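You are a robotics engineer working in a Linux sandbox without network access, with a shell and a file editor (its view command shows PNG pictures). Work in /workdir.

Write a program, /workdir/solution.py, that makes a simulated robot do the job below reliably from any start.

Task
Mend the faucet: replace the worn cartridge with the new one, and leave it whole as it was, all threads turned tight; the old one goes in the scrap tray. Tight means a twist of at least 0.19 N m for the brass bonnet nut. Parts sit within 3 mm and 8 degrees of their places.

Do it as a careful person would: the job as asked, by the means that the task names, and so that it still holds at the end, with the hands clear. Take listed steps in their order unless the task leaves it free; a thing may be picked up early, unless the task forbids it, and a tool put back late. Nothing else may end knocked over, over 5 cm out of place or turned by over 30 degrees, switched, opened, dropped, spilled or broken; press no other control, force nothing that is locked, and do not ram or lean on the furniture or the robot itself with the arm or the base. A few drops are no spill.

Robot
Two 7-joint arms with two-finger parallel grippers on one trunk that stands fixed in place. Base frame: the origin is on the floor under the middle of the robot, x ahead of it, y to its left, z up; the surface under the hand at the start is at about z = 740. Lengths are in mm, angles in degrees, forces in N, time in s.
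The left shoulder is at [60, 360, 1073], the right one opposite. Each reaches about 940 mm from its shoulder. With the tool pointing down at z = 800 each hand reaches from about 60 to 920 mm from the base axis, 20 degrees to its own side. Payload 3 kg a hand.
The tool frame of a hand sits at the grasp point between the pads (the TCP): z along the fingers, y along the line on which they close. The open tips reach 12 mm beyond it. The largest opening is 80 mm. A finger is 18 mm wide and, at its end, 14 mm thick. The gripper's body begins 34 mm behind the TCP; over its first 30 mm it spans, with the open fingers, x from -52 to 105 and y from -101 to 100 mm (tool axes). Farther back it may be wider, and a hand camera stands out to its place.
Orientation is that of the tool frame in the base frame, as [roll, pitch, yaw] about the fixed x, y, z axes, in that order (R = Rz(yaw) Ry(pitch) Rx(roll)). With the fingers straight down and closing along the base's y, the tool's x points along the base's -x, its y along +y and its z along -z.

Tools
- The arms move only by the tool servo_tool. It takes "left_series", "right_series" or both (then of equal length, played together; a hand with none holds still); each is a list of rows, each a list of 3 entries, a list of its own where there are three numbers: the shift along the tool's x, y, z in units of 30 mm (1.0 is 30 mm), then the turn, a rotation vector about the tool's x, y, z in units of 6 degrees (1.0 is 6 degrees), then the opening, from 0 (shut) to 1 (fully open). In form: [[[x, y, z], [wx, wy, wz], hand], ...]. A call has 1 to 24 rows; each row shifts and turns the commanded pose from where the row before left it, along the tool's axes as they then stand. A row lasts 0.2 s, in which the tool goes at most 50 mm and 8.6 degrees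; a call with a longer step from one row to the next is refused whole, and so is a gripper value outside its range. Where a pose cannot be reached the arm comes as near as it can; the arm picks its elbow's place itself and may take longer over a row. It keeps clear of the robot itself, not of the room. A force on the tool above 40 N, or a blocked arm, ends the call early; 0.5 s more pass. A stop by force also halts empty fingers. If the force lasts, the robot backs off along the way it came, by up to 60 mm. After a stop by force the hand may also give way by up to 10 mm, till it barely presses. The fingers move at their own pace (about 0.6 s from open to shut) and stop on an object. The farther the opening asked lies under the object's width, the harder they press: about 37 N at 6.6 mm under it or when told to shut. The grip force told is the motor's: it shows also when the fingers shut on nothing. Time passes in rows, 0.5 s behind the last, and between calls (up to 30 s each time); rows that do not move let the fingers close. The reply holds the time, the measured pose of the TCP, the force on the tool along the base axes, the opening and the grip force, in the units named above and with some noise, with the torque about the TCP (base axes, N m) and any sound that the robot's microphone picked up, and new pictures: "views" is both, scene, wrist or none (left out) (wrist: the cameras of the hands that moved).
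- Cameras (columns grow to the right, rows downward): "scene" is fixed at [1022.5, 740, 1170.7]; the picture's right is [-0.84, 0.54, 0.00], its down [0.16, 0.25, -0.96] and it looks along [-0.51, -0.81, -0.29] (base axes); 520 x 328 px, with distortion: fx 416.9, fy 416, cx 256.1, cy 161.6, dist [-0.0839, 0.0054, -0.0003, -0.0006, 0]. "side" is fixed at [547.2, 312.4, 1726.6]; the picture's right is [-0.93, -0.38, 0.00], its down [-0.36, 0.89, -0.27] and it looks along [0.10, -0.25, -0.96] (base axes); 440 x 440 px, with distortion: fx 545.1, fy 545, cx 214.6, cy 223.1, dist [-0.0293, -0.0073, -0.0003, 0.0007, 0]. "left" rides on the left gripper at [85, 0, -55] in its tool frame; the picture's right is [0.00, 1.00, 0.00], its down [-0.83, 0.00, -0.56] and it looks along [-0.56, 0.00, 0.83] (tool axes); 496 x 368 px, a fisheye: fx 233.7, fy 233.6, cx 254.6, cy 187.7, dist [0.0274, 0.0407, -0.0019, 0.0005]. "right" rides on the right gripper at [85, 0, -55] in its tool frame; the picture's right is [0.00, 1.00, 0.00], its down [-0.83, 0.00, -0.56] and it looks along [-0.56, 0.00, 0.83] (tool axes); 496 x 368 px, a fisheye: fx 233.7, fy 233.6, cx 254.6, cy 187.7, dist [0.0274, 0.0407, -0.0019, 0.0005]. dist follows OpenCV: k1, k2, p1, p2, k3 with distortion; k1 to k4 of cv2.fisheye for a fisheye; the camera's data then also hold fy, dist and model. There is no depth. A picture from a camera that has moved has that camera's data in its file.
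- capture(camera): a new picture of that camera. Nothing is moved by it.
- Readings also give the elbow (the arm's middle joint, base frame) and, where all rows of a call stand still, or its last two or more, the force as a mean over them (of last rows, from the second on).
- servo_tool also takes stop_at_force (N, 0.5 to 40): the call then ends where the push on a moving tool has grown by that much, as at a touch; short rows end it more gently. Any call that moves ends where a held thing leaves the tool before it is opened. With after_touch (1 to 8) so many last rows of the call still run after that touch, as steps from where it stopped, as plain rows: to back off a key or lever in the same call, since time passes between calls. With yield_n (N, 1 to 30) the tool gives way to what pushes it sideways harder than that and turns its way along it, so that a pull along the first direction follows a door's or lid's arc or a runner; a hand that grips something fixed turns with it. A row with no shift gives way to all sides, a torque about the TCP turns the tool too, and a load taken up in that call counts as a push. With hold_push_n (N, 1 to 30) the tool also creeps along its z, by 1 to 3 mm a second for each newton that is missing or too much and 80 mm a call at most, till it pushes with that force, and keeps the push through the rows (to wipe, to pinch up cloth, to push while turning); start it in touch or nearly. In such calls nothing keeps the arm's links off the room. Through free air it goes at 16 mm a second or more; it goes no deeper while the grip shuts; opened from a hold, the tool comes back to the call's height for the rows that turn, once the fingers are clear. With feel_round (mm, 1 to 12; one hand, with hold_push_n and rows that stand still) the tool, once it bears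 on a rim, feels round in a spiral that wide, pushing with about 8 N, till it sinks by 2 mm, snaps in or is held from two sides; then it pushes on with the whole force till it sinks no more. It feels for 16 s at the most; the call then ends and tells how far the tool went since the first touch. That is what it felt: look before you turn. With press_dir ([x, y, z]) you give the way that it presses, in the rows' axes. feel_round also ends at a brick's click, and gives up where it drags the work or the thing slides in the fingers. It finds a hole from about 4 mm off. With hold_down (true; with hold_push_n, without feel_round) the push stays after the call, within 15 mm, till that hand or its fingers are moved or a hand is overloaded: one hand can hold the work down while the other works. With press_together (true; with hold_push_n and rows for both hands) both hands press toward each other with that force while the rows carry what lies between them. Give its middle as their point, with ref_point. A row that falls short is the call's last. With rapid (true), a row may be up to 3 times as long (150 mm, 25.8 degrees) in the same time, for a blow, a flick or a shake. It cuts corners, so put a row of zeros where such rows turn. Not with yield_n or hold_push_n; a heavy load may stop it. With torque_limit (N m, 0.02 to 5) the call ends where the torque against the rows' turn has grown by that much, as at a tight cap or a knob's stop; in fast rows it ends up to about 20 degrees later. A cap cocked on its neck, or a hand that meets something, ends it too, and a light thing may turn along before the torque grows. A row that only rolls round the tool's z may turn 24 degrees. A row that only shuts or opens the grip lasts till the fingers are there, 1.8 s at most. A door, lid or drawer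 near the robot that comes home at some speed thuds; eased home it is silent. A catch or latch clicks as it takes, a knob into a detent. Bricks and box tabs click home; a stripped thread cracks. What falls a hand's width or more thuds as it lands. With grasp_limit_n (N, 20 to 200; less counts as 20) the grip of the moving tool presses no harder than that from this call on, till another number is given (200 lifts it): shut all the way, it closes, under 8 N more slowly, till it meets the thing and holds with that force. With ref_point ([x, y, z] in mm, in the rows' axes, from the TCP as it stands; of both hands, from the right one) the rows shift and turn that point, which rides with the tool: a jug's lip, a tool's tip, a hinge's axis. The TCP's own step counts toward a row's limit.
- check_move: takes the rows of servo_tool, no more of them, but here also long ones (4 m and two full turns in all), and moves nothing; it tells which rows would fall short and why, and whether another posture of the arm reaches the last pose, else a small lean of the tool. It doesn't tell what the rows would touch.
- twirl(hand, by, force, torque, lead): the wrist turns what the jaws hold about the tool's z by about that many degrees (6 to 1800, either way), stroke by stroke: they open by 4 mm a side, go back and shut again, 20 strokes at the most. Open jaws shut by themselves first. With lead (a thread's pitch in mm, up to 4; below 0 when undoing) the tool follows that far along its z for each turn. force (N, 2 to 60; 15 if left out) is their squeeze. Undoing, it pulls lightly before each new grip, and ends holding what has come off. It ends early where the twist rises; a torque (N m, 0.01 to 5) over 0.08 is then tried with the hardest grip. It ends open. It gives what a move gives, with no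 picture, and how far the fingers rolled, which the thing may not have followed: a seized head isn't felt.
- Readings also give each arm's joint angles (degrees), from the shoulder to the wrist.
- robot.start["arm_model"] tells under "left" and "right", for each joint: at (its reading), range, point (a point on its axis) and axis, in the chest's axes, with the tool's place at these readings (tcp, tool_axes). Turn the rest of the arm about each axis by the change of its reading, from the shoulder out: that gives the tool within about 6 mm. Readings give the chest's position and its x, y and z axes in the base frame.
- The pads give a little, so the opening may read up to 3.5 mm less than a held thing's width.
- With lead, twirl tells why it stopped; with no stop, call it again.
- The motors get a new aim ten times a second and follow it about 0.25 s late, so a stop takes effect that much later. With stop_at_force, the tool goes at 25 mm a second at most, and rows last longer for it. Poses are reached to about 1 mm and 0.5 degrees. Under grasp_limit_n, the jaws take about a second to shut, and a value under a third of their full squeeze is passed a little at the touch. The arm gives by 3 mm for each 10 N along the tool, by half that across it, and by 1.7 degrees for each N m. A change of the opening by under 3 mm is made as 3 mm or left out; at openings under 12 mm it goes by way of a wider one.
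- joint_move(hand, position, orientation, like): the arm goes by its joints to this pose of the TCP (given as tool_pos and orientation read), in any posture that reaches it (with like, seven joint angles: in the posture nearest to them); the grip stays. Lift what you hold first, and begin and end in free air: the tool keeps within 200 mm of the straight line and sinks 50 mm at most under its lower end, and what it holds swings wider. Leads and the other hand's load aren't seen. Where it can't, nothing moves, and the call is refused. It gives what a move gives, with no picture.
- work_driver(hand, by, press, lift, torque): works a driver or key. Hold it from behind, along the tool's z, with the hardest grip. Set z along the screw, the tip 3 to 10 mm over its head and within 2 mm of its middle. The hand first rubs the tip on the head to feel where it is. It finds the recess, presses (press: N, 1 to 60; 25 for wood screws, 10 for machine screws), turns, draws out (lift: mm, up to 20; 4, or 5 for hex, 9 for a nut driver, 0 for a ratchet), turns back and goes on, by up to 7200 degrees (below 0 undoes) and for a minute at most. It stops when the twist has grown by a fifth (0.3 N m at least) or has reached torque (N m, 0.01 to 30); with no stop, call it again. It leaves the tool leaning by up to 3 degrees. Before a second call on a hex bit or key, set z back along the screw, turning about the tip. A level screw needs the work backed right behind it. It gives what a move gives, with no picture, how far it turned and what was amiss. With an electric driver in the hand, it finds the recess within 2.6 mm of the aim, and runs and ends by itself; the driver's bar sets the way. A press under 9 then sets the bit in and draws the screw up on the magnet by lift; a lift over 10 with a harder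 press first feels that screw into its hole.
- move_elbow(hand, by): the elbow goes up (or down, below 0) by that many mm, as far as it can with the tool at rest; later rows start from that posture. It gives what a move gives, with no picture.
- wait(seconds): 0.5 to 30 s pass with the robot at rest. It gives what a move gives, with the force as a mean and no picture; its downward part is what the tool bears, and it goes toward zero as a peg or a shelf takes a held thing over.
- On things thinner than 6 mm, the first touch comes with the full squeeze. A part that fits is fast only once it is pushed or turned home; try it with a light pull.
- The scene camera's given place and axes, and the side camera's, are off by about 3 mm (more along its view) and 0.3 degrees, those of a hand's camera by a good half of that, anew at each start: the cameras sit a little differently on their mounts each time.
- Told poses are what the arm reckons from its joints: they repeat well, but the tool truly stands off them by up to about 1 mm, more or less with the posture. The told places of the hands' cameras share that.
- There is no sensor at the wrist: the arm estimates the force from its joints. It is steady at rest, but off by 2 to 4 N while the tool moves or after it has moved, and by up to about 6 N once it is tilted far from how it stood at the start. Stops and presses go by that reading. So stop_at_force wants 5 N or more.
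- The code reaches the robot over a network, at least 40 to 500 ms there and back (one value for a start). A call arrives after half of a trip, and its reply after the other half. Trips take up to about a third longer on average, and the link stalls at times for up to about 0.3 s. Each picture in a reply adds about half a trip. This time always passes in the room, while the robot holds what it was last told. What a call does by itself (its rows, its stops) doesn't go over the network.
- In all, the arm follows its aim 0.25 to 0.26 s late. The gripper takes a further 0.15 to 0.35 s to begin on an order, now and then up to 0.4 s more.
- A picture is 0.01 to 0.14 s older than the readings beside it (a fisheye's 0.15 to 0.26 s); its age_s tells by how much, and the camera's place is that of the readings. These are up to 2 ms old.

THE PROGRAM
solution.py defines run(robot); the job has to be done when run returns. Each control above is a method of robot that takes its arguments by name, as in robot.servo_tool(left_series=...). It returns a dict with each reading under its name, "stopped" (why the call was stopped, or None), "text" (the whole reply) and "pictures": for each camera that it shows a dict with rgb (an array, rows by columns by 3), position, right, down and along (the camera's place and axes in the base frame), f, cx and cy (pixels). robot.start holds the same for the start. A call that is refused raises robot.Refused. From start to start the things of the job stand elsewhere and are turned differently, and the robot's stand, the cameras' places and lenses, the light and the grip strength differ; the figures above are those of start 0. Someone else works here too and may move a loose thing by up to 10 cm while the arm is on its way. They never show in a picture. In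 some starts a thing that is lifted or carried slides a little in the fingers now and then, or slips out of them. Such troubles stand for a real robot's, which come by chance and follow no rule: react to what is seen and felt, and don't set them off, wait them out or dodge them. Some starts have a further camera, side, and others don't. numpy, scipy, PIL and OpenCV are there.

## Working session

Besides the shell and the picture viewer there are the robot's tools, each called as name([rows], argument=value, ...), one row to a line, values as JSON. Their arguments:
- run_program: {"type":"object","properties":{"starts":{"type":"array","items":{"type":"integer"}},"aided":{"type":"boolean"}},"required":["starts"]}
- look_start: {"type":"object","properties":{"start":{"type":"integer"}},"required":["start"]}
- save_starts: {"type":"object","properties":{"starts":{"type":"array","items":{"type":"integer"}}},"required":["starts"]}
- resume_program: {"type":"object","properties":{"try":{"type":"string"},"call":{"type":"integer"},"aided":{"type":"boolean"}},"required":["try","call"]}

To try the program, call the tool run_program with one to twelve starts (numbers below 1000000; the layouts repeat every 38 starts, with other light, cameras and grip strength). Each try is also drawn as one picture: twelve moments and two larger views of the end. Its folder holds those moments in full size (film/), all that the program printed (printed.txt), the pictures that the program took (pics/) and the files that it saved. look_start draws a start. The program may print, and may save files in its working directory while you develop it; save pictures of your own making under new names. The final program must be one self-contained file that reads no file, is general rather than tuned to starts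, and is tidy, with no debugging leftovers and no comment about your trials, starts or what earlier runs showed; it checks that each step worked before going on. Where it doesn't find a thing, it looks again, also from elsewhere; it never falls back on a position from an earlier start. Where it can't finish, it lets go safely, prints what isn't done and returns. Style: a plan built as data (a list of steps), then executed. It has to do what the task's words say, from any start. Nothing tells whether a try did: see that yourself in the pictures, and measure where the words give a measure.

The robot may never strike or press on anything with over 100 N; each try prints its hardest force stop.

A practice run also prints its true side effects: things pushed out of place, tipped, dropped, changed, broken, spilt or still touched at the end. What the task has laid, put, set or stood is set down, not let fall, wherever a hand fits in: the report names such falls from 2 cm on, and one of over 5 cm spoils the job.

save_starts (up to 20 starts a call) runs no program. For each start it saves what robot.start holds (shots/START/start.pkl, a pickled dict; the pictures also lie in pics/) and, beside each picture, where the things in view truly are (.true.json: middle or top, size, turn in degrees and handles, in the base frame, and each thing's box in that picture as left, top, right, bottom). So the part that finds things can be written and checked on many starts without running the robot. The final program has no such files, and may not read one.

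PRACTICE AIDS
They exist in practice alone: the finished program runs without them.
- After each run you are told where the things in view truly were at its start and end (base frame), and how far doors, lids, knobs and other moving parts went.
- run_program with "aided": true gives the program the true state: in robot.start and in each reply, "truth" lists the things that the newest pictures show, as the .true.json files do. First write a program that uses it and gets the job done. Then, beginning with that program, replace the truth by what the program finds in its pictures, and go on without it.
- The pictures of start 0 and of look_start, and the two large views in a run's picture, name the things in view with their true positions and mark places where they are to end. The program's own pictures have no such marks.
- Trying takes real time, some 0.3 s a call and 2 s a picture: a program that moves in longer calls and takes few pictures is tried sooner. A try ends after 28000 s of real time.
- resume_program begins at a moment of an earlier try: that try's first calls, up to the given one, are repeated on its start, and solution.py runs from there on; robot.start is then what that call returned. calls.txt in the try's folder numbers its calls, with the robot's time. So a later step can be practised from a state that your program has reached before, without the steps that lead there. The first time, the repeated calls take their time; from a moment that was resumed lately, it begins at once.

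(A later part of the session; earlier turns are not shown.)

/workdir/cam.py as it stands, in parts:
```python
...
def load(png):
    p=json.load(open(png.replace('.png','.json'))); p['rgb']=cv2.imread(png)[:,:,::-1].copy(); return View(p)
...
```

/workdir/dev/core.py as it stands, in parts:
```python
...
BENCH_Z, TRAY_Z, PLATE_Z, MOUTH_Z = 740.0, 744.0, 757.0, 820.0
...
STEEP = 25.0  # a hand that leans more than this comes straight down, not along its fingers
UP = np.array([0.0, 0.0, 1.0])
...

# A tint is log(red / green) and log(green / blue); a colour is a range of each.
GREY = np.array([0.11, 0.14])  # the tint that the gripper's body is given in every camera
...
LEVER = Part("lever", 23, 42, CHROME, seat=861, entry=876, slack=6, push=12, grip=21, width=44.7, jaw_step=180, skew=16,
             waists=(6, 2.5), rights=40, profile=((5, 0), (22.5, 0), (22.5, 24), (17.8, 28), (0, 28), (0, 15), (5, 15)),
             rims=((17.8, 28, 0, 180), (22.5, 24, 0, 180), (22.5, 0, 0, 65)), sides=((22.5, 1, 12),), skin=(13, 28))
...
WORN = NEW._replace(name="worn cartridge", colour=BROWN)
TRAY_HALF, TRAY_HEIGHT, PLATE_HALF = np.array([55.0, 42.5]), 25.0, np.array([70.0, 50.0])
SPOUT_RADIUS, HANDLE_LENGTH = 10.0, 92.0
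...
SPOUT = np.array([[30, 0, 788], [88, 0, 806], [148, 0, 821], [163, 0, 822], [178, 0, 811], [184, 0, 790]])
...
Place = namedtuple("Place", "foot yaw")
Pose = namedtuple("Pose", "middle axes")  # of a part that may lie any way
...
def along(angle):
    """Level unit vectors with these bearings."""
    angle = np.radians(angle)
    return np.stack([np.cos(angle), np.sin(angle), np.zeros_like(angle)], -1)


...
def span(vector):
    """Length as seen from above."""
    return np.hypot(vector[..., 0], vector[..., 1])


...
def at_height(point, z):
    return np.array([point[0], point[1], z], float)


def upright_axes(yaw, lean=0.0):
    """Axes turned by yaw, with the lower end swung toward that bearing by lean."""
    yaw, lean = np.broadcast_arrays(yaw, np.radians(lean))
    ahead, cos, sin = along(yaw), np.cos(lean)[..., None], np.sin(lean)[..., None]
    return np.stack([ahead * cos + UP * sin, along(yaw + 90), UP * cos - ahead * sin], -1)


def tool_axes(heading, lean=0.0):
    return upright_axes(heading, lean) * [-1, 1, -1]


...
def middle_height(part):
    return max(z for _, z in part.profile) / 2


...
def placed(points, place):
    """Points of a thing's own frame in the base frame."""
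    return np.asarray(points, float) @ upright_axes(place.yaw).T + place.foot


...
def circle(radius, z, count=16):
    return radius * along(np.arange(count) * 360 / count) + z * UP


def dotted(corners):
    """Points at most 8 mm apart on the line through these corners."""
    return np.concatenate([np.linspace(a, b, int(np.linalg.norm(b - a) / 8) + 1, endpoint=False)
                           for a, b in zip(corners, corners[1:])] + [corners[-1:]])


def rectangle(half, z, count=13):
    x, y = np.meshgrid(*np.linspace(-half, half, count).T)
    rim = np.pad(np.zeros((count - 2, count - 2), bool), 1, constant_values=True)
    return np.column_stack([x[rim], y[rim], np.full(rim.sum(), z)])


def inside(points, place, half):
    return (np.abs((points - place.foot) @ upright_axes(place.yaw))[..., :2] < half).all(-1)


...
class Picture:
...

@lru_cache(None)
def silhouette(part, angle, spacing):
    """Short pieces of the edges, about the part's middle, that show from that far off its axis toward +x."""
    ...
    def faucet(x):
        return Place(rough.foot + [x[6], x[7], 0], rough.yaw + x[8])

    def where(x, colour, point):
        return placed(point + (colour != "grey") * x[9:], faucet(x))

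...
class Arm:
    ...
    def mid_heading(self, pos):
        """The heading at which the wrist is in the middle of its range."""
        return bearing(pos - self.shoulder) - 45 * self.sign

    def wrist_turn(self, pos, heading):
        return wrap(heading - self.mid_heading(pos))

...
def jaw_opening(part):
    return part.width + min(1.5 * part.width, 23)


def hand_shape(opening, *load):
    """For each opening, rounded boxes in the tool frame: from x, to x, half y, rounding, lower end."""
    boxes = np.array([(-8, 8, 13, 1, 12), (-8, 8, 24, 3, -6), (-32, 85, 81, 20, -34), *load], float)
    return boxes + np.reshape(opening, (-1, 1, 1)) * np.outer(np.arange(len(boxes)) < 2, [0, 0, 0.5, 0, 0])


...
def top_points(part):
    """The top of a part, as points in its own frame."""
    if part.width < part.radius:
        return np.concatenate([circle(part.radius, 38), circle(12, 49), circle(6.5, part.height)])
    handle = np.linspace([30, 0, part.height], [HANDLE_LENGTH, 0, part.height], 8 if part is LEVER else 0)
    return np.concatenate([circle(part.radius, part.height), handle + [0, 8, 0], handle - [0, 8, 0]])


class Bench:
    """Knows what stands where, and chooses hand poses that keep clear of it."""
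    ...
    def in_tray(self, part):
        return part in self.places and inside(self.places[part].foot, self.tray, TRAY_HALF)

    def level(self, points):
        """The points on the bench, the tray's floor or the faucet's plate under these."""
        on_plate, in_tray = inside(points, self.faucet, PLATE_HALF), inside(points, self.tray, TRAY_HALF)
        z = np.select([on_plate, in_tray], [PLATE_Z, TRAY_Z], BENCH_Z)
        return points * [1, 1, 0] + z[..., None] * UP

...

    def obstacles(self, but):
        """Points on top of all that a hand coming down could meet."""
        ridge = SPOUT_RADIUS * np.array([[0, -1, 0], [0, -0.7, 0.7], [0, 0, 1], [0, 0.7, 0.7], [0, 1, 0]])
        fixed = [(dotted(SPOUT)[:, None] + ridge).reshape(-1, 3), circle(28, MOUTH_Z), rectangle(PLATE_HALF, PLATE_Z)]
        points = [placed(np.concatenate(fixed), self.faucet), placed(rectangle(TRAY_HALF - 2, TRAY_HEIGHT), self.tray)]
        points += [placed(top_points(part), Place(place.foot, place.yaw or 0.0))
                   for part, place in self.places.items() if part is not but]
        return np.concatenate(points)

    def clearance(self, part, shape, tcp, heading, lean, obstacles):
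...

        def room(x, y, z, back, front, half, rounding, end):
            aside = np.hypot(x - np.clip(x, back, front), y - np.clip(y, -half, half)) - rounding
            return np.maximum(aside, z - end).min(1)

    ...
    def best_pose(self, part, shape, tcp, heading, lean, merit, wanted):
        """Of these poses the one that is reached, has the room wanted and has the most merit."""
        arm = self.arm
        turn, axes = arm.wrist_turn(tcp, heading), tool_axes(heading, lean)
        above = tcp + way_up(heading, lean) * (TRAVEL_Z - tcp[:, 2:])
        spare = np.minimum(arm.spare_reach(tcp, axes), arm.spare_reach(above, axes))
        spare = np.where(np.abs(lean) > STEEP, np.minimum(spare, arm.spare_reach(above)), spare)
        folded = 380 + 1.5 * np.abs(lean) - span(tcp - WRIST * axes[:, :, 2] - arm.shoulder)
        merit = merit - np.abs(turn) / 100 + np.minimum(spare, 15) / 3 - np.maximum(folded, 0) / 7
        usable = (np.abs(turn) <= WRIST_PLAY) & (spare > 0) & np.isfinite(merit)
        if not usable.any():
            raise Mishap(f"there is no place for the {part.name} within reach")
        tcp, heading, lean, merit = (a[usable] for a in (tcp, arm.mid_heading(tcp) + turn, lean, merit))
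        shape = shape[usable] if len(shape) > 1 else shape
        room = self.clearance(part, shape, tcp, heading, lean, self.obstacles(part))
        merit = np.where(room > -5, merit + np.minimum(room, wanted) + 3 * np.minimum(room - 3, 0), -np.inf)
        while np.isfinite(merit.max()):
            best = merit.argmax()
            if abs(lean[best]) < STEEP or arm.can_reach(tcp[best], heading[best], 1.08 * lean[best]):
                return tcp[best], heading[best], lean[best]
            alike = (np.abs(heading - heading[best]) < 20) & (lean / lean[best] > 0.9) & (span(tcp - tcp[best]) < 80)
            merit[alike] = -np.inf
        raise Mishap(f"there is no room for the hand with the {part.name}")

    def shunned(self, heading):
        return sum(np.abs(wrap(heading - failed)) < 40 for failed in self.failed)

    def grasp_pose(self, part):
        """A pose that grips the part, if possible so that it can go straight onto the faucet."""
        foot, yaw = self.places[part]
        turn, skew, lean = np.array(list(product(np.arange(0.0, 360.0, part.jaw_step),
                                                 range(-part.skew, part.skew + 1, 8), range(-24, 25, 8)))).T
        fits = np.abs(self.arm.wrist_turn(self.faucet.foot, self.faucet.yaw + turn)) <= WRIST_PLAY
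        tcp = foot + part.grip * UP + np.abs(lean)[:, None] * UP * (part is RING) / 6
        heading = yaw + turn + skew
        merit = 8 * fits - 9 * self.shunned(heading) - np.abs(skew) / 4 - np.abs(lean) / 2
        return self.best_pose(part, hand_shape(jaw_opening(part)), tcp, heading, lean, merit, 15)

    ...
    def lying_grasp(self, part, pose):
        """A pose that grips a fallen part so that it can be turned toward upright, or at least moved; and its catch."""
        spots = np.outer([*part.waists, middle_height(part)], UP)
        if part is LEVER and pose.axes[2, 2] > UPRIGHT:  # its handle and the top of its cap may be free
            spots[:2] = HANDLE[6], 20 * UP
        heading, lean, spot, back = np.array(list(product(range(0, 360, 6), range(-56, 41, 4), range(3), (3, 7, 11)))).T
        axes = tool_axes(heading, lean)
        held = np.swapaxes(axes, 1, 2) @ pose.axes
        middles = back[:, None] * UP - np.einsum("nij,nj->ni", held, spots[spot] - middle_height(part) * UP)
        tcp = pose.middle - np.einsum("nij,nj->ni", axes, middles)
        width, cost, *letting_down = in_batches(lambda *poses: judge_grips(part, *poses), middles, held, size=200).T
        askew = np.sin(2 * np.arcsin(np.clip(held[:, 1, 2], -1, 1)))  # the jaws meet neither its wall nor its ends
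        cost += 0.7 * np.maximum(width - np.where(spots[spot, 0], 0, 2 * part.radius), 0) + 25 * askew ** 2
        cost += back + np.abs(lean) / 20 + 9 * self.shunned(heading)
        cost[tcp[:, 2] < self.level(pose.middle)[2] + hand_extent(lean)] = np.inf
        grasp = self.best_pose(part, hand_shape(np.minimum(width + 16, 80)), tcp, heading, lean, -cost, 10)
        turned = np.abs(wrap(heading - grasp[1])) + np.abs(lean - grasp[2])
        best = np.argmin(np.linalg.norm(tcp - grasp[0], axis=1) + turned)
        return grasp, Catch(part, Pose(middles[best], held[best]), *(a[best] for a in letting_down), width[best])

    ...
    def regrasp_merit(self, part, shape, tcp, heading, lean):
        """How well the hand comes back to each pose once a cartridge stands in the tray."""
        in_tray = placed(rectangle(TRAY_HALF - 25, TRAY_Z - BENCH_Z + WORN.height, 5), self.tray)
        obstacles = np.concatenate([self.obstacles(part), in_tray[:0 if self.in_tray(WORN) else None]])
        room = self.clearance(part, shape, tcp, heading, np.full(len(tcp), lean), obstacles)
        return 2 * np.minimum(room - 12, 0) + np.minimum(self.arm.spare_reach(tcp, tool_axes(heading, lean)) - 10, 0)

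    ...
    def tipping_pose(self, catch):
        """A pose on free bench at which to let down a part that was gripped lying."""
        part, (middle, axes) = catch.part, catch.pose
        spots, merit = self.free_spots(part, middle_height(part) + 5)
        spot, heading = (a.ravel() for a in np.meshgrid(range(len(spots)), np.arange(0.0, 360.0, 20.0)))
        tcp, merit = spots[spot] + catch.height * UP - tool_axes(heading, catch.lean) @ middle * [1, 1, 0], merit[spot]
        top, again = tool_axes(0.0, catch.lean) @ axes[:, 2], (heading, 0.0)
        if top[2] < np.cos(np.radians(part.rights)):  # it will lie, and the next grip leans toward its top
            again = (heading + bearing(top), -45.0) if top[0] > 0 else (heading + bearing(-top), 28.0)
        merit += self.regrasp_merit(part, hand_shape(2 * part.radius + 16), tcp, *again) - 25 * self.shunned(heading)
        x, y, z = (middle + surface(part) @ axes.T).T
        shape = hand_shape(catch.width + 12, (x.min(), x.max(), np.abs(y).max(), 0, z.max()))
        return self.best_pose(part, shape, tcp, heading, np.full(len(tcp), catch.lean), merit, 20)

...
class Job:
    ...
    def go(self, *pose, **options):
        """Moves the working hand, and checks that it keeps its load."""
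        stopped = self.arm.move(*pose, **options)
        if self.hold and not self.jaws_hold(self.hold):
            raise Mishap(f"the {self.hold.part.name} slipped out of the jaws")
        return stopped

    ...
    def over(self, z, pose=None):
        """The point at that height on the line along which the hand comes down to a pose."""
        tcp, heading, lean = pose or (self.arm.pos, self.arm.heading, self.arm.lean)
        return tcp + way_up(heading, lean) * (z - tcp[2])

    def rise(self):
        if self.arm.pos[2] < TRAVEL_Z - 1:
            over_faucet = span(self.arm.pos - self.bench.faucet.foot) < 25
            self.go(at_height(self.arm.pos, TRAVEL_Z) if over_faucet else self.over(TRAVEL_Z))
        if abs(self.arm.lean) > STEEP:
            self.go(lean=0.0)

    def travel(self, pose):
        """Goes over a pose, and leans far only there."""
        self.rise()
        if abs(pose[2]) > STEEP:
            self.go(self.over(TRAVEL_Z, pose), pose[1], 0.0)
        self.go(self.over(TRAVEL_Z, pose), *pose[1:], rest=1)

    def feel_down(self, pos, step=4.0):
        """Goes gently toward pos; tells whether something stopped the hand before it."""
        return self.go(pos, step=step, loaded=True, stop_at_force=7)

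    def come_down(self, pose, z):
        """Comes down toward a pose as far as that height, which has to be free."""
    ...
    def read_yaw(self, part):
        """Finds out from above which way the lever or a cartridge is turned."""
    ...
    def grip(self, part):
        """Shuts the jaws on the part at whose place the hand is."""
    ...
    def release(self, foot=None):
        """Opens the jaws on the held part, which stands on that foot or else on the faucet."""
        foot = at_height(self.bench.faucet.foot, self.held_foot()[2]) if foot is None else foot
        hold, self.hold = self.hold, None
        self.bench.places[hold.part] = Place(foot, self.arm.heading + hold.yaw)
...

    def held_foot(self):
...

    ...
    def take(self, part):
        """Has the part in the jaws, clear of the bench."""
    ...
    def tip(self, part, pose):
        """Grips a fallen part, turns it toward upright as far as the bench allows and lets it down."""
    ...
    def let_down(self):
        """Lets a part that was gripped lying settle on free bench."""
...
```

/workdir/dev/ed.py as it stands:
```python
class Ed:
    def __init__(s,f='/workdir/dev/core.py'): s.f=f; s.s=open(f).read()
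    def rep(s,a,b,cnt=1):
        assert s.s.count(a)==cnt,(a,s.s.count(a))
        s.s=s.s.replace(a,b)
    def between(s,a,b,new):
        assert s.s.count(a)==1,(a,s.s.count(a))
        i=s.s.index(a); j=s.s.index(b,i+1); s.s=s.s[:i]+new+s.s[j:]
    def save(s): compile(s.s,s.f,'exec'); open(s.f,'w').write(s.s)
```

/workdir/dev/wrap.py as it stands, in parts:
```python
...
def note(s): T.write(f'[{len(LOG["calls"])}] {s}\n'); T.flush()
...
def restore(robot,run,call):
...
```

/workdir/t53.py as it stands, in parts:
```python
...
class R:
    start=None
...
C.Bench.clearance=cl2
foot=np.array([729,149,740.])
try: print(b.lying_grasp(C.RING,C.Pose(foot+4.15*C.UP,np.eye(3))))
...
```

View /workdir/view/a.png

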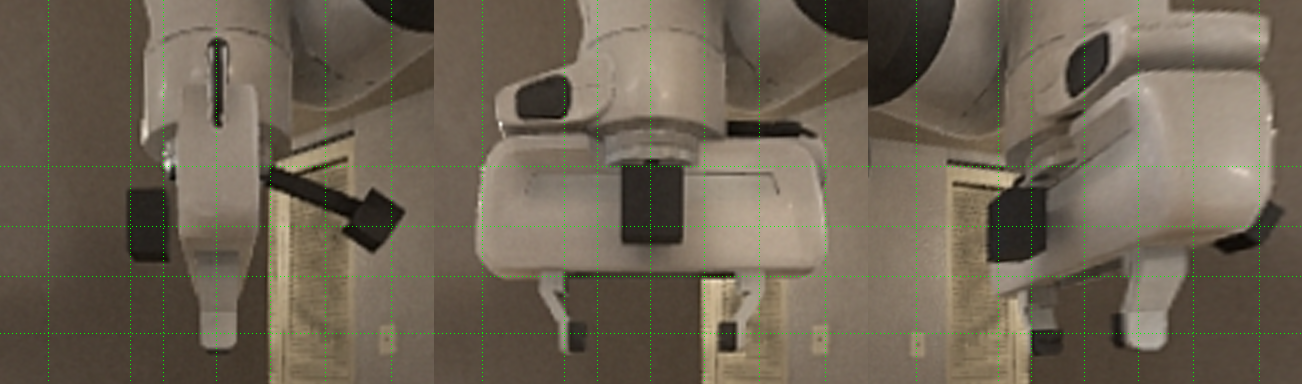

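```bash
cd /workdir; cat > e1.py <<'EOF'
import sys; sys.path.insert(0,'dev')
from ed import Ed
e=Ed()
e.rep('''# A tint is log(red / green)''','''# Rounded boxes in the tool frame that go on toward the wrist: from x, to x, half y, rounding, lower end.
FINGERS = [(-8, 8, 13, 1, 12), (-8, 8, 24, 3, -6)]  # when shut
BODY = [(-9, 9, 91, 10, -34), (-15, 15, 91, 10, -48), (-22, 22, 91, 10, -72), (0, 0, 50, 52, -100),
        (-50, -30, 14, 4, -43), (30, 55, 4, 4, -78), (55, 80, 4, 4, -68), (78, 108, 14, 4, -48)]
HULL = (-32, 85, 81, 20, -34)  # round the body and its camera, with room to spare

# A tint is log(red / green)''')
e.between('''def hand_shape(opening, *load):''','''@lru_cache(None)
def surface''','''def hand_shape(opening, *others):
    """For each opening, the fingers' boxes and the others."""
    boxes = np.array([*FINGERS, *others], float)
    widening = np.outer(np.arange(len(boxes)) < len(FINGERS), [0, 0, 0.5, 0, 0])
    return boxes + np.reshape(opening, (-1, 1, 1)) * widening


def upright_shape(part):
    """The hand with an upright part between its open jaws."""
    handle = HANDLE_LENGTH - part.radius if part is LEVER else 0
    return hand_shape(jaw_opening(part), HULL, (-handle, handle, 0, part.radius, part.grip))


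''')
e.rep('''    return np.concatenate([circle(part.radius, part.height), handle + [0, 8, 0], handle - [0, 8, 0]])
''','''    return np.concatenate([circle(part.radius, part.height), circle(part.radius / 2, part.height, 4),
                           handle + [0, 8, 0], handle - [0, 8, 0]])
''')
e.between('''    def obstacles(self, but):''','''        def room(x, y, z''','''    def obstacles(self, but, steep):
        """Points on all that a hand could meet; one that leans steeply does not get under the spout."""
        ridge = SPOUT_RADIUS * np.array([[0, -1, 0], [0, -0.7, 0.7], [0, 0, 1], [0, 0.7, 0.7], [0, 1, 0]])
        spout = placed((dotted(SPOUT)[:, None] + ridge).reshape(-1, 3), self.faucet)
        tops = [placed(np.concatenate([circle(28, MOUTH_Z), rectangle(PLATE_HALF, PLATE_Z)]), self.faucet),
                placed(rectangle(TRAY_HALF - 2, TRAY_HEIGHT), self.tray)]
        tops += [placed(top_points(part), Place(place.foot, place.yaw or 0.0))
                 for part, place in self.places.items() if part is not but]
        tops = np.concatenate(tops + [spout] * steep)
        points = np.concatenate([tops - depth * UP for depth in (0, 30, 60)] + [spout] * (not steep))
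        return points[points[:, 2] > BENCH_Z]

    def clearance(self, part, shape, tcp, heading, lean, obstacles):
        """The least room around the shape on its way down to each pose, and in the camera's view of the part."""
        axes, shape = tool_axes(heading, lean), np.broadcast_to(shape, (len(tcp), *shape.shape[1:]))

''')
e.rep('''        tcp, heading, lean, merit = (a[usable] for a in (tcp, arm.mid_heading(tcp) + turn, lean, merit))
        shape = shape[usable] if len(shape) > 1 else shape
        room = self.clearance(part, shape, tcp, heading, lean, self.obstacles(part))
''','''        heading, room = arm.mid_heading(tcp) + turn, np.full(len(tcp), -np.inf)
        shape = np.broadcast_to(shape, (len(tcp), *shape.shape[1:]))
        for steep in (False, True):
            some = usable & ((np.abs(lean) > STEEP) == steep)
            if some.any():
                poses = tcp[some], heading[some], lean[some]
                room[some] = self.clearance(part, shape[some], *poses, self.obstacles(part, steep))
''')
e.rep('''hand_shape(jaw_opening(part)), tcp''','''hand_shape(jaw_opening(part), *BODY), tcp''')
e.rep('''hand_shape(np.minimum(width + 16, 80)), tcp''','''hand_shape(np.minimum(width + 16, 80), *BODY), tcp''')
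e.rep('''        obstacles = np.concatenate([self.obstacles(part), in_tray[:0 if self.in_tray(WORN) else None]])
''','''        obstacles = np.concatenate([self.obstacles(part, abs(lean) > STEEP)] + [in_tray] * (not self.in_tray(WORN)))
''')
e.rep('''        merit += self.regrasp_merit(part, hand_shape(2 * part.radius + 16), tcp, *again) - 25 * self.shunned(heading)
''','''        merit += self.regrasp_merit(part, hand_shape(2 * part.radius + 16, HULL), tcp, *again)
        merit -= 25 * self.shunned(heading)
''')
e.rep('''hand_shape(catch.width + 12, (x.min()''','''hand_shape(catch.width + 12, HULL, (x.min()''')
e.save()
EOF
python3 e1.py; sed -i 's/np.array(\[729,149,740.\])/np.array([729,149,740.]); import time; t0=time.time()/; $a print(time.time()-t0)' t53.py; python3 t53.py | tail -7
```

```text
  best room -3.8112087602938587 [730.53 152.44 756.34] 65.99999999999997 -20 693
((array([728.07, 151.09, 756.76]), np.float64(-66.00000000000003), np.int64(12)), Catch(part=Part(name='ring', radius=17, height=9, colour=((0.55, 9), (-9, 0.7)), seat=840, entry=851, slack=4, push=0, grip=14.5, width=32.7, jaw_step=15, skew=0, waists=(6, 2), rights=60, profile=((12, 0), (17, 0), (17, 8.3), (12, 8.3)), rims=((12, 8.3, 0, 180), (17, 8.3, 0, 180), (17, 0, 0, 65), (12, 0, 115, 180)), sides=(), skin=(14.5, 8.3)), pose=Pose(middle=array([ 0.38,  0.  , 12.81]), axes=array([[-0.4 ,  0.89, -0.21],
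       [ 0.91,  0.41,  0.  ],
       [ 0.08, -0.19, -0.98]])), lean=np.float64(0.0), height=np.float64(20.384021994364943), width=np.float64(33.8137444425213)))
  best room -4.0 [729.  149.  758.5] 75.0 -24.0 115
(array([729.  , 149.  , 757.17]), np.float64(-60.00000000000005), np.float64(16.0))
0.7687749862670898
```

```bash
cd /workdir; cat > e1.py <<'EOF'
import sys; sys.path.insert(0,'dev')
from ed import Ed
e=Ed()
e.rep('''            aside = np.hypot(x - np.clip(x, back, front), y - np.clip(y, -half, half)) - rounding
            return np.maximum(aside, z - end).min(1)
''','''            x, y = np.maximum(back - x, x - front), np.abs(y) - half
            aside = np.hypot(np.maximum(x, 0), np.maximum(y, 0)) + np.minimum(np.maximum(x, y), 0)
            return np.maximum(aside - rounding, z - end).min(1)
''')
e.save()
EOF
python3 e1.py; cat > t56.py <<'EOF'
import sys; sys.path.insert(0,'/workdir/dev')
import numpy as np, pickle, os
os.chdir('/tmp'); import wrap as W, core as C
class R:
    start=None
    def check_move(s,**k): return {'text':''}
st,words=W.restore(R(),'063_start138',175)
b=st['bench']; foot=np.array([729,149,740.]); b.places[C.RING]=C.Place(foot,0.)
obs=b.obstacles(C.RING,False); print(len(obs))
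for lean in (-24,-16,0,16,24):
    h=np.arange(0,360,15.); tcp=np.tile(foot+(14.5+abs(lean)/6)*C.UP,(len(h),1))
    r=b.clearance(C.RING,C.hand_shape(C.jaw_opening(C.RING),*C.BODY),tcp,h,np.full(len(h),lean*1.),obs)
    print(lean,np.round(r).astype(int))
print(np.round(b.arm.wrist_turn(foot,h)).astype(int))
h=np.array([-45.]);
for lean in (-24.,):
  for box in C.hand_shape(C.jaw_opening(C.RING),*C.BODY)[0]:
    loc=(obs-(foot+18.5*C.UP))@C.tool_axes(h[0],lean); x,y,z=loc.T; back,front,half,ro,end=box
    x_,y_=np.maximum(back-x,x-front),abs(y)-half; a=np.hypot(np.maximum(x_,0),np.maximum(y_,0))+np.minimum(np.maximum(x_,y_),0)
    r=np.maximum(a-ro,z-end); print(box,r.min().round(1),obs[r.argmin()],loc[r.argmin()])
EOF
python3 t56.py
```

```text
677
-24 [-19 -15 -12  -7  -4  -6  -9  -8  -7   4 -11 -19 -22 -24 -24 -22 -25 -25 -24 -25 -25 -23 -21 -19]
-16 [-20 -18 -16 -12  -8  -5  -3  -3  -1   0 -15 -18 -23 -25 -25 -25 -24 -25 -25 -24 -25 -25 -24 -23]
0 [-25 -24 -23 -22 -19 -16 -16 -14 -13 -14 -22 -25 -25 -24 -23 -22 -19 -16 -16 -14 -13 -14 -22 -25]
16 [-23 -25 -25 -25 -24 -25 -25 -24 -25 -25 -24 -23 -20 -18 -16 -12 -13 -12 -13 -13 -13 -12 -15 -18]
24 [-22 -24 -24 -22 -25 -25 -24 -25 -25 -23 -21 -19 -19 -15 -12  -7  -9 -10 -16 -14 -12 -10 -11 -19]
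[  63   78   93  108  123  138  153  168 -177 -162 -147 -132 -117 -102  -87  -72  -57  -42  -27  -12    3   18   33   48]
[-8.    8.   40.85  1.   12.  ] -8.6 [746.47 127.32 821.67] [  0.4   -2.98 -68.97]
[-8.    8.   51.85  3.   -6.  ] -10.6 [746.47 127.32 821.67] [  0.4   -2.98 -68.97]
[ -9.   9.  91.  10. -34.] -19.0 [707.53  88.47 820.5 ] [ -0.01 -57.98 -67.87]
[-15.  15.  91.  10. -48.] -23.3 [718.15  99.07 824.25] [  1.5  -42.98 -71.31]
[-22.  22.  91.  10. -72.] -3.7 [739.39 120.25 829.  ] [  3.4  -12.98 -75.66]
[   0.    0.   50.   52. -100.] 24.3 [739.39 120.25 829.  ] [  3.4  -12.98 -75.66]
[-50. -30.  14.   4. -43.] 10.8 [756.37 132.96 790.  ] [-15.23   8.01 -41.26]
[ 30.  55.   4.   4. -78.] 11.8 [733.04 133.7  825.33] [ 14.69  -7.96 -66.62]
[ 55.  80.   4.   4. -68.] 35.8 [729.5  130.17 829.  ] [ 16.19 -12.96 -69.97]
[ 78. 108.  14.   4. -48.] 39.1 [726.67 209.45 788.  ] [52.55 41.1  -8.89]
```

```bash
cd /workdir; cat > e1.py <<'EOF'
import sys; sys.path.insert(0,'dev')
from ed import Ed
e=Ed()
e.rep('''            waists=(6, 2), rights=60''','''            waists=(6.5, 2), rights=60''')
e.rep('''    def best_pose(self, part, shape, tcp, heading, lean, merit, wanted):
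        """Of these poses the one that is reached, has the room wanted and has the most merit."""
''','''    def best_pose(self, part, shape, tcp, heading, lean, merit, wanted, least=-5):
        """Of these poses the one that is reached, has the room wanted and has the most merit."""
''')
e.rep('''np.where(room > -5, merit''','''np.where(room > least, merit''')
e.rep('''*BODY), tcp, heading, lean, merit, 15)''','''*BODY), tcp, heading, lean, merit, 15, 2)''')
e.rep('''    def free_spots(self, part, radius):''','''    def way_out(self, part, pose, hand):
        """The level shift that takes a part from under the spout, to the side that the hand is on."""
        points = np.vstack([pose.middle + surface(part) @ pose.axes.T, hand])
        u, v, z = ((points - self.faucet.foot) @ upright_axes(self.faucet.yaw)).T
        side, margin = np.sign(v[-1]), SPOUT_RADIUS + 4
        low = (u > SPOUT[0, 0]) & (u < SPOUT[-1, 0] + margin) & (z < SPOUT[1, 2])
        if not (np.abs(v[low]) < margin).any():
            return np.zeros(3)
        return side * (margin - (side * v[low]).min()) * along(self.faucet.yaw + 90)

    def free_spots(self, part, radius):''')
e.rep('''def middle_height(part):
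    return max(z for _, z in part.profile) / 2
''','''def middle_height(part):
    return max(z for _, z in part.profile) / 2


def standing(part, place):
    return Pose(place.foot + middle_height(part) * UP, upright_axes(place.yaw))
''')
e.rep('''        foot, yaw = self.bench.places.pop(part)
        self.missing[part] = foot
        self.tip(part, Pose(foot + middle_height(part) * UP, upright_axes(yaw)))
''','''        place = self.bench.places.pop(part)
        self.missing[part] = place.foot
        self.tip(part, standing(part, place))
''')
e.rep('''        pose = at_height(bench.places[part].foot, tcp[2]), heading, lean
        bench.failed.append(heading)
        self.go(self.over(arm.pos[2], pose))
        self.come_down(pose, tcp[2])
        self.grip(part)
        bench.failed.clear()
''','''        place = bench.places[part]
        pose = at_height(place.foot, tcp[2]), heading, lean
        bench.failed.append(heading)
        self.go(self.over(arm.pos[2], pose))
        self.come_down(pose, tcp[2])
        self.grip(part)
        bench.failed.clear()
        self.draw_out(part, standing(part, place))
''')
e.rep('''    def reach_into_faucet(self, part, heading):''','''    def draw_out(self, part, pose):
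        """Slides a part that was just gripped from under the spout, if it lay there."""
        way = self.bench.way_out(part, pose, self.arm.pos - 70 * self.arm.reckoned[1][:, 2])
        if way.any():
            self.go(self.arm.pos + 3 * UP)
            self.feel_down(self.arm.pos + way)

    def reach_into_faucet(self, part, heading):''')
e.rep('''            bench.failed.clear()
            self.let_down()
''','''            bench.failed.clear()
            self.draw_out(part, pose)
            self.let_down()
''')
e.s=e.s.replace('feel_down','feel_way')
e.save()
EOF
python3 e1.py; python3 t53.py | tail -7 | cut -c1-200; (timeout 570 python3 t54.py 0 & timeout 570 python3 t54.py 1; wait); cat > t57.py <<'EOF'
import pickle,collections
o=pickle.load(open('/tmp/dead0.pkl','rb'))+pickle.load(open('/tmp/dead1.pkl','rb'))
for n in sorted({x[1] for x in o}): print(n,collections.Counter(x[2] for x in o if x[1]==n))
for x in o:
    if 'dead' in x[2]: print(x[0][-2:],x[1][:4],x[2][4:],[int(a) for a in x[3]],end='; ')
EOF
python3 t57.py
```

```text
  best room -0.8286946630458019 [730.82 153.09 756.55] 66.0 -24 800
((array([730.82, 153.09, 756.55]), np.float64(66.0), np.int64(-24)), Catch(part=Part(name='ring', radius=17, height=9, colour=((0.55, 9), (-9, 0.7)), seat=840, entry=851, slack=4, push=0, grip=14.5, w
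       [-0.91,  0.41,  0.  ],
       [-0.17, -0.37, -0.91]])), lean=np.float64(-4.0), height=np.float64(22.863697448270802), width=np.float64(33.8137444425213)))
  best room -4.309749969613719 [729.  149.  758.5] 60.00000000000001 -24.0 115
there is no room for the hand with the ring
0.8055849075317383
dome Counter({'ok': 387, 'shift': 18, 'dead': 1})
lever Counter({'ok': 387, 'shift': 52, 'dead-reach': 1})
new cartridge Counter({'ok': 426, 'dead-reach': 3, 'dead': 1})
nut Counter({'ok': 321, 'shift': 58, 'dead': 10, 'dead-reach': 5})
ring Counter({'ok': 360, 'shift': 37, 'dead': 10})
76 dome  [-142, -116]; 79 nut -reach [318, -101]; 79 nut  [167, -11]; 81 leve -reach [-157, -181]; 87 ring  [106, 17]; 87 ring  [117, 26]; 87 ring  [92, 17]; 87 nut  [-84, -123]; 87 nut  [-94, -134]; 87 nut  [-97, -130]; 87 nut  [-164, -122]; 87 nut  [-106, -121]; 87 nut  [-185, -131]; 87 nut  [-111, -139]; 02 new   [-101, -181]; 93 nut -reach [252, 93]; 93 nut -reach [239, 85]; 93 nut -reach [279, 114]; 80 new  -reach [238, -19]; 80 new  -reach [185, -52]; 80 new  -reach [231, -12]; 92 ring  [146, -2]; 92 ring  [95, 0]; 92 ring  [88, -17]; 94 ring  [51, 169]; 94 ring  [41, 163]; 94 nut  [158, -6]; 94 nut  [173, -14]; 97 ring  [-48, 92]; 97 ring  [-53, 91]; 97 nut -reach [262, 176]; 
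```

```bash
cd /workdir; cat > dev/under.py <<'EOF'
"""Dev test: the robot itself slides parts under the spout before they are needed."""
import numpy as np, core as C, wrap as W
def put_under(job,part,rng):
    arm,b=job.arm,job.bench; fa=b.faucet; old=b.places[part]
    if old.yaw is None: job.read_yaw(part); old=b.places[part]
    for k in range(400):
        side=rng.choice([-1,1])
        if part is C.LEVER: u,v,lean=rng.uniform(110,170),side*rng.uniform(62,80),0.; yaw=fa.yaw-side*90+rng.uniform(-12,12); heading=yaw
        else: u,v,lean=rng.uniform(100,200),side*rng.uniform(8,32),-24.; yaw=0.; heading=fa.yaw+side*90+rng.uniform(-35,35)
        foot=C.placed([u,v,C.BENCH_Z],fa); out=side*(45 if part is C.LEVER else 25)*C.along(fa.yaw+90)
        tcp=foot+(part.grip+abs(lean)/6*(part is C.RING))*C.UP
        if any(C.span(p-q.foot)<part.radius+o.radius+15 for o,q in b.places.items() if o is not part for p in (foot,foot+out)): continue
        if C.inside(foot+out,b.tray,C.TRAY_HALF+part.radius+5) or C.inside(foot,b.tray,C.TRAY_HALF+part.radius+5): continue
        try:
            for p in (tcp+out,tcp): pose=b.best_pose(part,C.hand_shape(part.width+16,*C.BODY),p[None],np.array([heading]),np.array([lean]),np.zeros(1),10,2)
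            hs=old.yaw+np.arange(0.,360,part.jaw_step if part is not C.LEVER else 360); n=len(hs)
            first=b.best_pose(part,C.hand_shape(C.jaw_opening(part),*C.BODY),np.tile(old.foot+tcp[2]*C.UP-C.BENCH_Z*C.UP,(n,1)),hs,np.full(n,lean),np.zeros(n),10,3)
            break
        except C.Mishap: continue
    else: C.print('UNDER none',part.name); return
    C.print('UNDER',part.name,round(u),round(v))
    gp=b.grasp_pose; b.grasp_pose=lambda p:(b.places[p].foot*[1,1,0]+first[0]*[0,0,1],*first[1:])
    try: job.take(part)
    finally: del b.grasp_pose
    start=(pose[0]+out,*pose[1:]); job.travel(start); job.come_down(start,start[0][2]+4); job.feel_way(pose[0]+4*C.UP); job.feel_way(pose[0]-4*C.UP,step=2.)
    job.release(b.level(job.held_foot())); job.rise()
    if part is C.LEVER: b.places[part]=b.places[part]._replace(yaw=None)
    W.note('UNDER placed')
def run(robot,**k):
    rng=np.random.default_rng(int(abs(robot.start['left_tool_pos'][0]*10))); done={C.NEW}; f=C.Job.lower_onto_faucet; bp=C.Bench.best_pose
    def g(job,part):
        if part not in done: done.add(part); put_under(job,part,rng)
        return f(job,part)
    C.Job.lower_onto_faucet=g
    W.run(robot,**k)
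EOF
cat > solution.py <<'EOF'
import sys; sys.path.insert(0,'/workdir/dev')
import under
def run(robot): under.run(robot)
EOF
```

```text
(no output)
```

run_program(starts=[138,1,5,7,11,12,16,19], aided=true)

```text
start 138: the program ran to its end; ended at 590 s after 321 calls; force stops 0; side effects: none; picture: runs/065_start138/film.png
truly, at the start (base frame, mm): new cartridge middle [627.0, -86.0, 777.0], turned 8.0 degrees; faucet lever middle [644.0, 36.0, 879.0], turned -135.0 degrees; chrome dome middle [619.0, 11.0, 834.0], turned -135.0 degrees; scrap tray top [582.0, 153.0, 744.0], turned -112.0 degrees; blue liner tile middle [745.0, 321.0, 748.0], turned -45.0 degrees; scrap tray middle [582.0, 153.0, 752.0], turned -112.0 degrees; green tile middle [764.0, 391.0, 745.0], turned -135.0 degrees; patterned tile middle [820.0, 335.0, 745.0], turned 45.0 degrees; blue liner tile middle [841.0, 226.0, 748.0], turned -45.0 degrees; green tile middle [820.0, 447.0, 745.0], turned -135.0 degrees; patterned tile middle [876.0, 391.0, 745.0], turned -135.0 degrees; long white tile middle [894.0, 261.0, 745.0], turned -45.0 degrees
truly, at the end (base frame, mm): new cartridge middle [621.0, 9.0, 839.0], turned -135.0 degrees; faucet lever middle [644.0, 35.0, 879.0], turned -135.0 degrees; chrome dome middle [619.0, 11.0, 834.0], turned -135.0 degrees; worn cartridge middle [585.0, 151.0, 781.0], turned -150.0 degrees; scrap tray top [582.0, 153.0, 744.0], turned -112.0 degrees; scrap tray middle [582.0, 153.0, 752.0], turned -112.0 degrees; faucet leaflet middle [921.0, -50.0, 873.0], turned -130.0 degrees; blue liner tile middle [841.0, 226.0, 748.0], turned -45.0 degrees
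[175] UNDER none ring
[195] UNDER none nut
[279] UNDER none dome
[299] UNDER none lever
[321] The faucet is mended.

start 1: the program ran to its end; ended at 682 s after 386 calls; force stops 0; side effects: none; picture: runs/065_start1/film.png
truly, at the start (base frame, mm): new cartridge middle [675.0, -82.0, 777.0], turned 163.0 degrees; faucet lever middle [780.0, -70.0, 879.0], turned -90.0 degrees; chrome dome middle [780.0, -105.0, 834.0], turned -90.0 degrees; scrap tray top [734.0, 60.0, 744.0], turned -58.0 degrees; blue liner tile middle [650.0, 204.0, 748.0], turned 0.0 degrees; green tile middle [614.0, 267.0, 745.0], turned -90.0 degrees; patterned tile middle [693.0, 267.0, 745.0], turned 90.0 degrees; scrap tray middle [734.0, 60.0, 752.0], turned -58.0 degrees; green tile middle [614.0, 346.0, 745.0], turned -90.0 degrees; blue liner tile middle [785.0, 204.0, 748.0], turned 0.0 degrees; patterned tile middle [693.0, 346.0, 745.0], turned -90.0 degrees; long white tile middle [798.0, 267.0, 745.0], turned 0.0 degrees; long white tile middle [798.0, 346.0, 745.0], turned 0.0 degrees
truly, at the end (base frame, mm): new cartridge middle [782.0, -105.0, 839.0], turned -90.0 degrees; faucet lever middle [781.0, -70.0, 879.0], turned -90.0 degrees; chrome dome middle [780.0, -105.0, 834.0], turned -90.0 degrees; worn cartridge middle [716.0, 72.0, 781.0], turned 180.0 degrees; scrap tray top [734.0, 60.0, 744.0], turned -58.0 degrees; scrap tray middle [734.0, 60.0, 752.0], turned -58.0 degrees; faucet leaflet middle [1082.0, -47.0, 873.0], turned -104.0 degrees; blue liner tile middle [785.0, 204.0, 748.0], turned 0.0 degrees
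[176] UNDER none ring
[195] UNDER none nut
[344] UNDER none dome
[364] UNDER none lever
[386] The faucet is mended.

start 5: the program ran to its end; ended at 681 s after 376 calls; force stops 1, the hardest at 40 N; side effects: none; picture: runs/065_start5/film.png
truly, at the start (base frame, mm): new cartridge middle [437.0, 3.0, 777.0], turned 56.0 degrees; faucet lever middle [644.0, -35.0, 879.0], turned -135.0 degrees; chrome dome middle [619.0, -60.0, 834.0], turned -135.0 degrees; scrap tray top [661.0, 122.0, 744.0], turned -168.0 degrees; scrap tray middle [661.0, 122.0, 752.0], turned -168.0 degrees; blue liner tile middle [745.0, 250.0, 748.0], turned -45.0 degrees; faucet leaflet middle [912.0, -207.0, 873.0], turned -124.0 degrees; green tile middle [764.0, 320.0, 745.0], turned -135.0 degrees
truly, at the end (base frame, mm): new cartridge middle [620.0, -62.0, 839.0], turned -135.0 degrees; faucet lever middle [644.0, -35.0, 879.0], turned -135.0 degrees; chrome dome middle [619.0, -60.0, 834.0], turned -135.0 degrees; worn cartridge middle [663.0, 120.0, 781.0], turned -150.0 degrees; scrap tray top [661.0, 122.0, 744.0], turned -168.0 degrees; scrap tray middle [661.0, 122.0, 752.0], turned -168.0 degrees; faucet leaflet middle [912.0, -207.0, 873.0], turned -124.0 degrees; blue liner tile middle [841.0, 155.0, 748.0], turned -45.0 degrees
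[104] While trying to unscrew the nut: the arm was stopped (stopped in row 3 (left hand): the held thing left the tool; the commanded pose is now the measured one).
[210] UNDER none ring
[229] UNDER none nut
[334] UNDER none dome
[354] UNDER none lever
[376] The faucet is mended.

start 7: the program ran to its end; ended at 739 s after 427 calls; force stops 0; side effects: none; picture: runs/065_start7/film.png
truly, at the start (base frame, mm): new cartridge middle [392.0, -486.0, 777.0], turned -120.0 degrees; faucet lever middle [531.0, -530.0, 879.0], turned -180.0 degrees; chrome dome middle [495.0, -530.0, 834.0], turned -180.0 degrees; scrap tray top [568.0, -404.0, 744.0], turned -152.0 degrees; scrap tray middle [568.0, -404.0, 752.0], turned -152.0 degrees
truly, at the end (base frame, mm): new cartridge middle [496.0, -532.0, 839.0], turned -180.0 degrees; faucet lever middle [531.0, -530.0, 879.0], turned -180.0 degrees; chrome dome middle [495.0, -530.0, 834.0], turned 180.0 degrees; worn cartridge middle [570.0, -406.0, 781.0], turned -140.0 degrees; scrap tray top [568.0, -404.0, 744.0], turned -152.0 degrees; scrap tray middle [568.0, -404.0, 752.0], turned -152.0 degrees; faucet leaflet middle [600.0, -785.0, 873.0], turned 180.0 degrees; blue liner tile middle [804.0, -535.0, 748.0], turned -90.0 degrees
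[174] UNDER ring 153 -32
[210] UNDER nut 125 -28
[342] UNDER dome 162 -21
[404] UNDER none lever
[427] The faucet is mended.

start 11: the program ran to its end; ended at 125 s after 69 calls; force stops 0; side effects: mixer dome is still touched; picture: runs/065_start11/film.png
truly, at the start (base frame, mm): new cartridge middle [466.0, 35.0, 777.0], turned 142.0 degrees; faucet lever middle [530.0, -80.0, 879.0], turned -180.0 degrees; chrome dome middle [495.0, -80.0, 834.0], turned -180.0 degrees; scrap tray top [687.0, -52.0, 744.0], turned -168.0 degrees; faucet leaflet middle [665.0, -285.0, 873.0], turned 179.0 degrees; cover plate middle [786.0, -629.0, 869.0], turned 90.0 degrees; cover plate middle [786.0, -629.0, 863.0], turned 89.0 degrees
truly, at the end (base frame, mm): new cartridge middle [466.0, 35.0, 777.0], turned 142.0 degrees; faucet lever middle [632.0, 94.0, 760.0], turned -150.0 degrees; brass bonnet nut middle [495.0, -80.0, 833.0], turned -180.0 degrees; chrome dome middle [375.0, -8.0, 906.0], turned -91.0 degrees; worn cartridge middle [495.0, -82.0, 839.0], turned -180.0 degrees; scrap tray top [687.0, -52.0, 744.0], turned -168.0 degrees; scrap tray middle [687.0, -52.0, 752.0], turned -168.0 degrees; faucet leaflet middle [665.0, -285.0, 873.0], turned 179.0 degrees
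[58] While trying to take off the dome: something is in the way of the hand.
[61] While trying to take off the dome: the dome sits askew in the jaws.
[63] While trying to take off the dome: the dome sits askew in the jaws.
[65] While trying to take off the dome: the dome sits askew in the jaws.
[67] While trying to take off the dome: the dome sits askew in the jaws.
[69] While letting go: the dome sits askew in the jaws.
[69] Not done: take off the dome; unscrew the nut; take off the ring; put the worn cartridge in the tray; push in the new cartridge; put the ring back; put the nut back; tighten the nut; push the dome back

start 12: the program ran to its end; ended at 519 s after 306 calls; force stops 0; side effects: none; picture: runs/065_start12/film.png
truly, at the start (base frame, mm): new cartridge middle [597.0, -69.0, 777.0], turned 156.0 degrees; faucet lever middle [714.0, -106.0, 879.0], turned -135.0 degrees; chrome dome middle [689.0, -131.0, 834.0], turned -135.0 degrees; scrap tray top [700.0, 50.0, 744.0], turned -131.0 degrees; scrap tray middle [700.0, 50.0, 752.0], turned -131.0 degrees
truly, at the end (base frame, mm): new cartridge middle [691.0, -132.0, 839.0], turned -135.0 degrees; faucet lever middle [715.0, -105.0, 879.0], turned -135.0 degrees; chrome dome middle [689.0, -131.0, 834.0], turned -135.0 degrees; worn cartridge middle [703.0, 49.0, 781.0], turned -120.0 degrees; scrap tray top [700.0, 50.0, 744.0], turned -131.0 degrees; scrap tray middle [700.0, 50.0, 752.0], turned -131.0 degrees; faucet leaflet middle [1004.0, -258.0, 873.0], turned -145.0 degrees; blue liner tile middle [911.0, 84.0, 748.0], turned -45.0 degrees; blue liner tile middle [816.0, 180.0, 748.0], turned -45.0 degrees
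[173] UNDER none ring
[194] UNDER none nut
[264] UNDER none dome
[284] UNDER none lever
[306] The faucet is mended.

start 16: the program ran to its end; ended at 551 s after 295 calls; force stops 0; side effects: none; picture: runs/065_start16/film.png
truly, at the start (base frame, mm): new cartridge middle [490.0, -99.0, 777.0], turned 22.0 degrees; faucet lever middle [608.0, 0.0, 879.0], turned -135.0 degrees; chrome dome middle [583.0, -25.0, 834.0], turned -135.0 degrees; scrap tray top [418.0, -14.0, 744.0], turned 85.0 degrees; blue liner tile middle [710.0, 286.0, 748.0], turned -45.0 degrees; scrap tray middle [418.0, -14.0, 752.0], turned 85.0 degrees; blue liner tile middle [805.0, 190.0, 748.0], turned -45.0 degrees; green tile middle [729.0, 356.0, 745.0], turned -135.0 degrees; faucet leaflet middle [907.0, -129.0, 873.0], turned -149.0 degrees; patterned tile middle [785.0, 300.0, 745.0], turned 45.0 degrees; long white tile middle [859.0, 226.0, 745.0], turned -45.0 degrees; green tile middle [785.0, 412.0, 745.0], turned -135.0 degrees
truly, at the end (base frame, mm): new cartridge middle [585.0, -26.0, 839.0], turned -135.0 degrees; limit ring middle [583.0, -24.0, 845.0], turned -146.0 degrees; faucet lever middle [605.0, 135.0, 760.0], turned 165.0 degrees; brass bonnet nut middle [728.0, 155.0, 761.0], turned 27.0 degrees; chrome dome middle [500.0, 120.0, 764.0], turned -165.0 degrees; worn cartridge middle [420.0, -14.0, 781.0], turned -100.0 degrees; scrap tray top [418.0, -14.0, 744.0], turned 85.0 degrees; blue liner tile middle [805.0, 190.0, 748.0], turned -45.0 degrees; blue liner tile middle [710.0, 286.0, 748.0], turned -45.0 degrees; long white tile middle [859.0, 226.0, 745.0], turned -45.0 degrees; patterned tile middle [785.0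, 300.0, 745.0], turned 45.0 degrees; faucet leaflet middle [907.0, -129.0, 873.0], turned -149.0 degrees; scrap tray middle [418.0, -14.0, 752.0], turned 85.0 degrees; green tile middle [729.0, 356.0, 745.0], turned -135.0 degrees; long white tile middle [915.0, 281.0, 745.0], turned -45.0 degrees; patterned tile middle [841.0, 356.0, 745.0], turned -135.0 degrees
[176] UNDER ring 123 -30
[209] While trying to put the ring back: the arm was stopped (out of reach).
[241] UNDER nut 134 -21
[253] While trying to put the nut back: the arm was stopped (out of reach).
[257] While trying to put the nut back: the arm was stopped (stopped in row 7 (right hand): the held thing left the tool; the commanded pose is now the measured one).
[276] While trying to put the nut back: the arm was stopped (out of reach).
[285] While trying to put the nut back: the arm was stopped (out of reach).
[294] While trying to put the nut back: the arm was stopped (out of reach).
[295] Not done: put the nut back; tighten the nut; push the dome back on; push the lever back on; take the hand away.

start 19: the program ran to its end; ended at 681 s after 328 calls; force stops 0; side effects: none; picture: runs/065_start19/film.png
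truly, at the start (base frame, mm): new cartridge middle [766.0, 123.0, 777.0], turned 154.0 degrees; faucet lever middle [644.0, 36.0, 879.0], turned -135.0 degrees; chrome dome middle [619.0, 11.0, 834.0], turned -135.0 degrees; scrap tray top [650.0, 183.0, 744.0], turned -142.0 degrees; scrap tray middle [650.0, 183.0, 752.0], turned -142.0 degrees; blue liner tile middle [745.0, 321.0, 748.0], turned -45.0 degrees; green tile middle [764.0, 391.0, 745.0], turned -135.0 degrees; blue liner tile middle [841.0, 226.0, 748.0], turned -45.0 degrees; patterned tile middle [820.0, 335.0, 745.0], turned 45.0 degrees; faucet leaflet middle [845.0, -126.0, 873.0], turned -129.0 degrees
truly, at the end (base frame, mm): new cartridge middle [621.0, 9.0, 839.0], turned -135.0 degrees; faucet lever middle [644.0, 35.0, 879.0], turned -135.0 degrees; chrome dome middle [619.0, 11.0, 834.0], turned -135.0 degrees; worn cartridge middle [650.0, 181.0, 781.0], turned -150.0 degrees; scrap tray top [650.0, 183.0, 744.0], turned -142.0 degrees; faucet leaflet middle [845.0, -126.0, 873.0], turned -129.0 degrees; scrap tray middle [650.0, 183.0, 752.0], turned -142.0 degrees; blue liner tile middle [842.0, 225.0, 748.0], turned -44.0 degrees
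[180] UNDER none ring
[189] While trying to put the ring back: something is in the way of the hand.
[198] While trying to put the ring back: something is in the way of the hand.
[217] UNDER none nut
[286] UNDER none dome
[306] UNDER none lever
[328] The faucet is mended.
```

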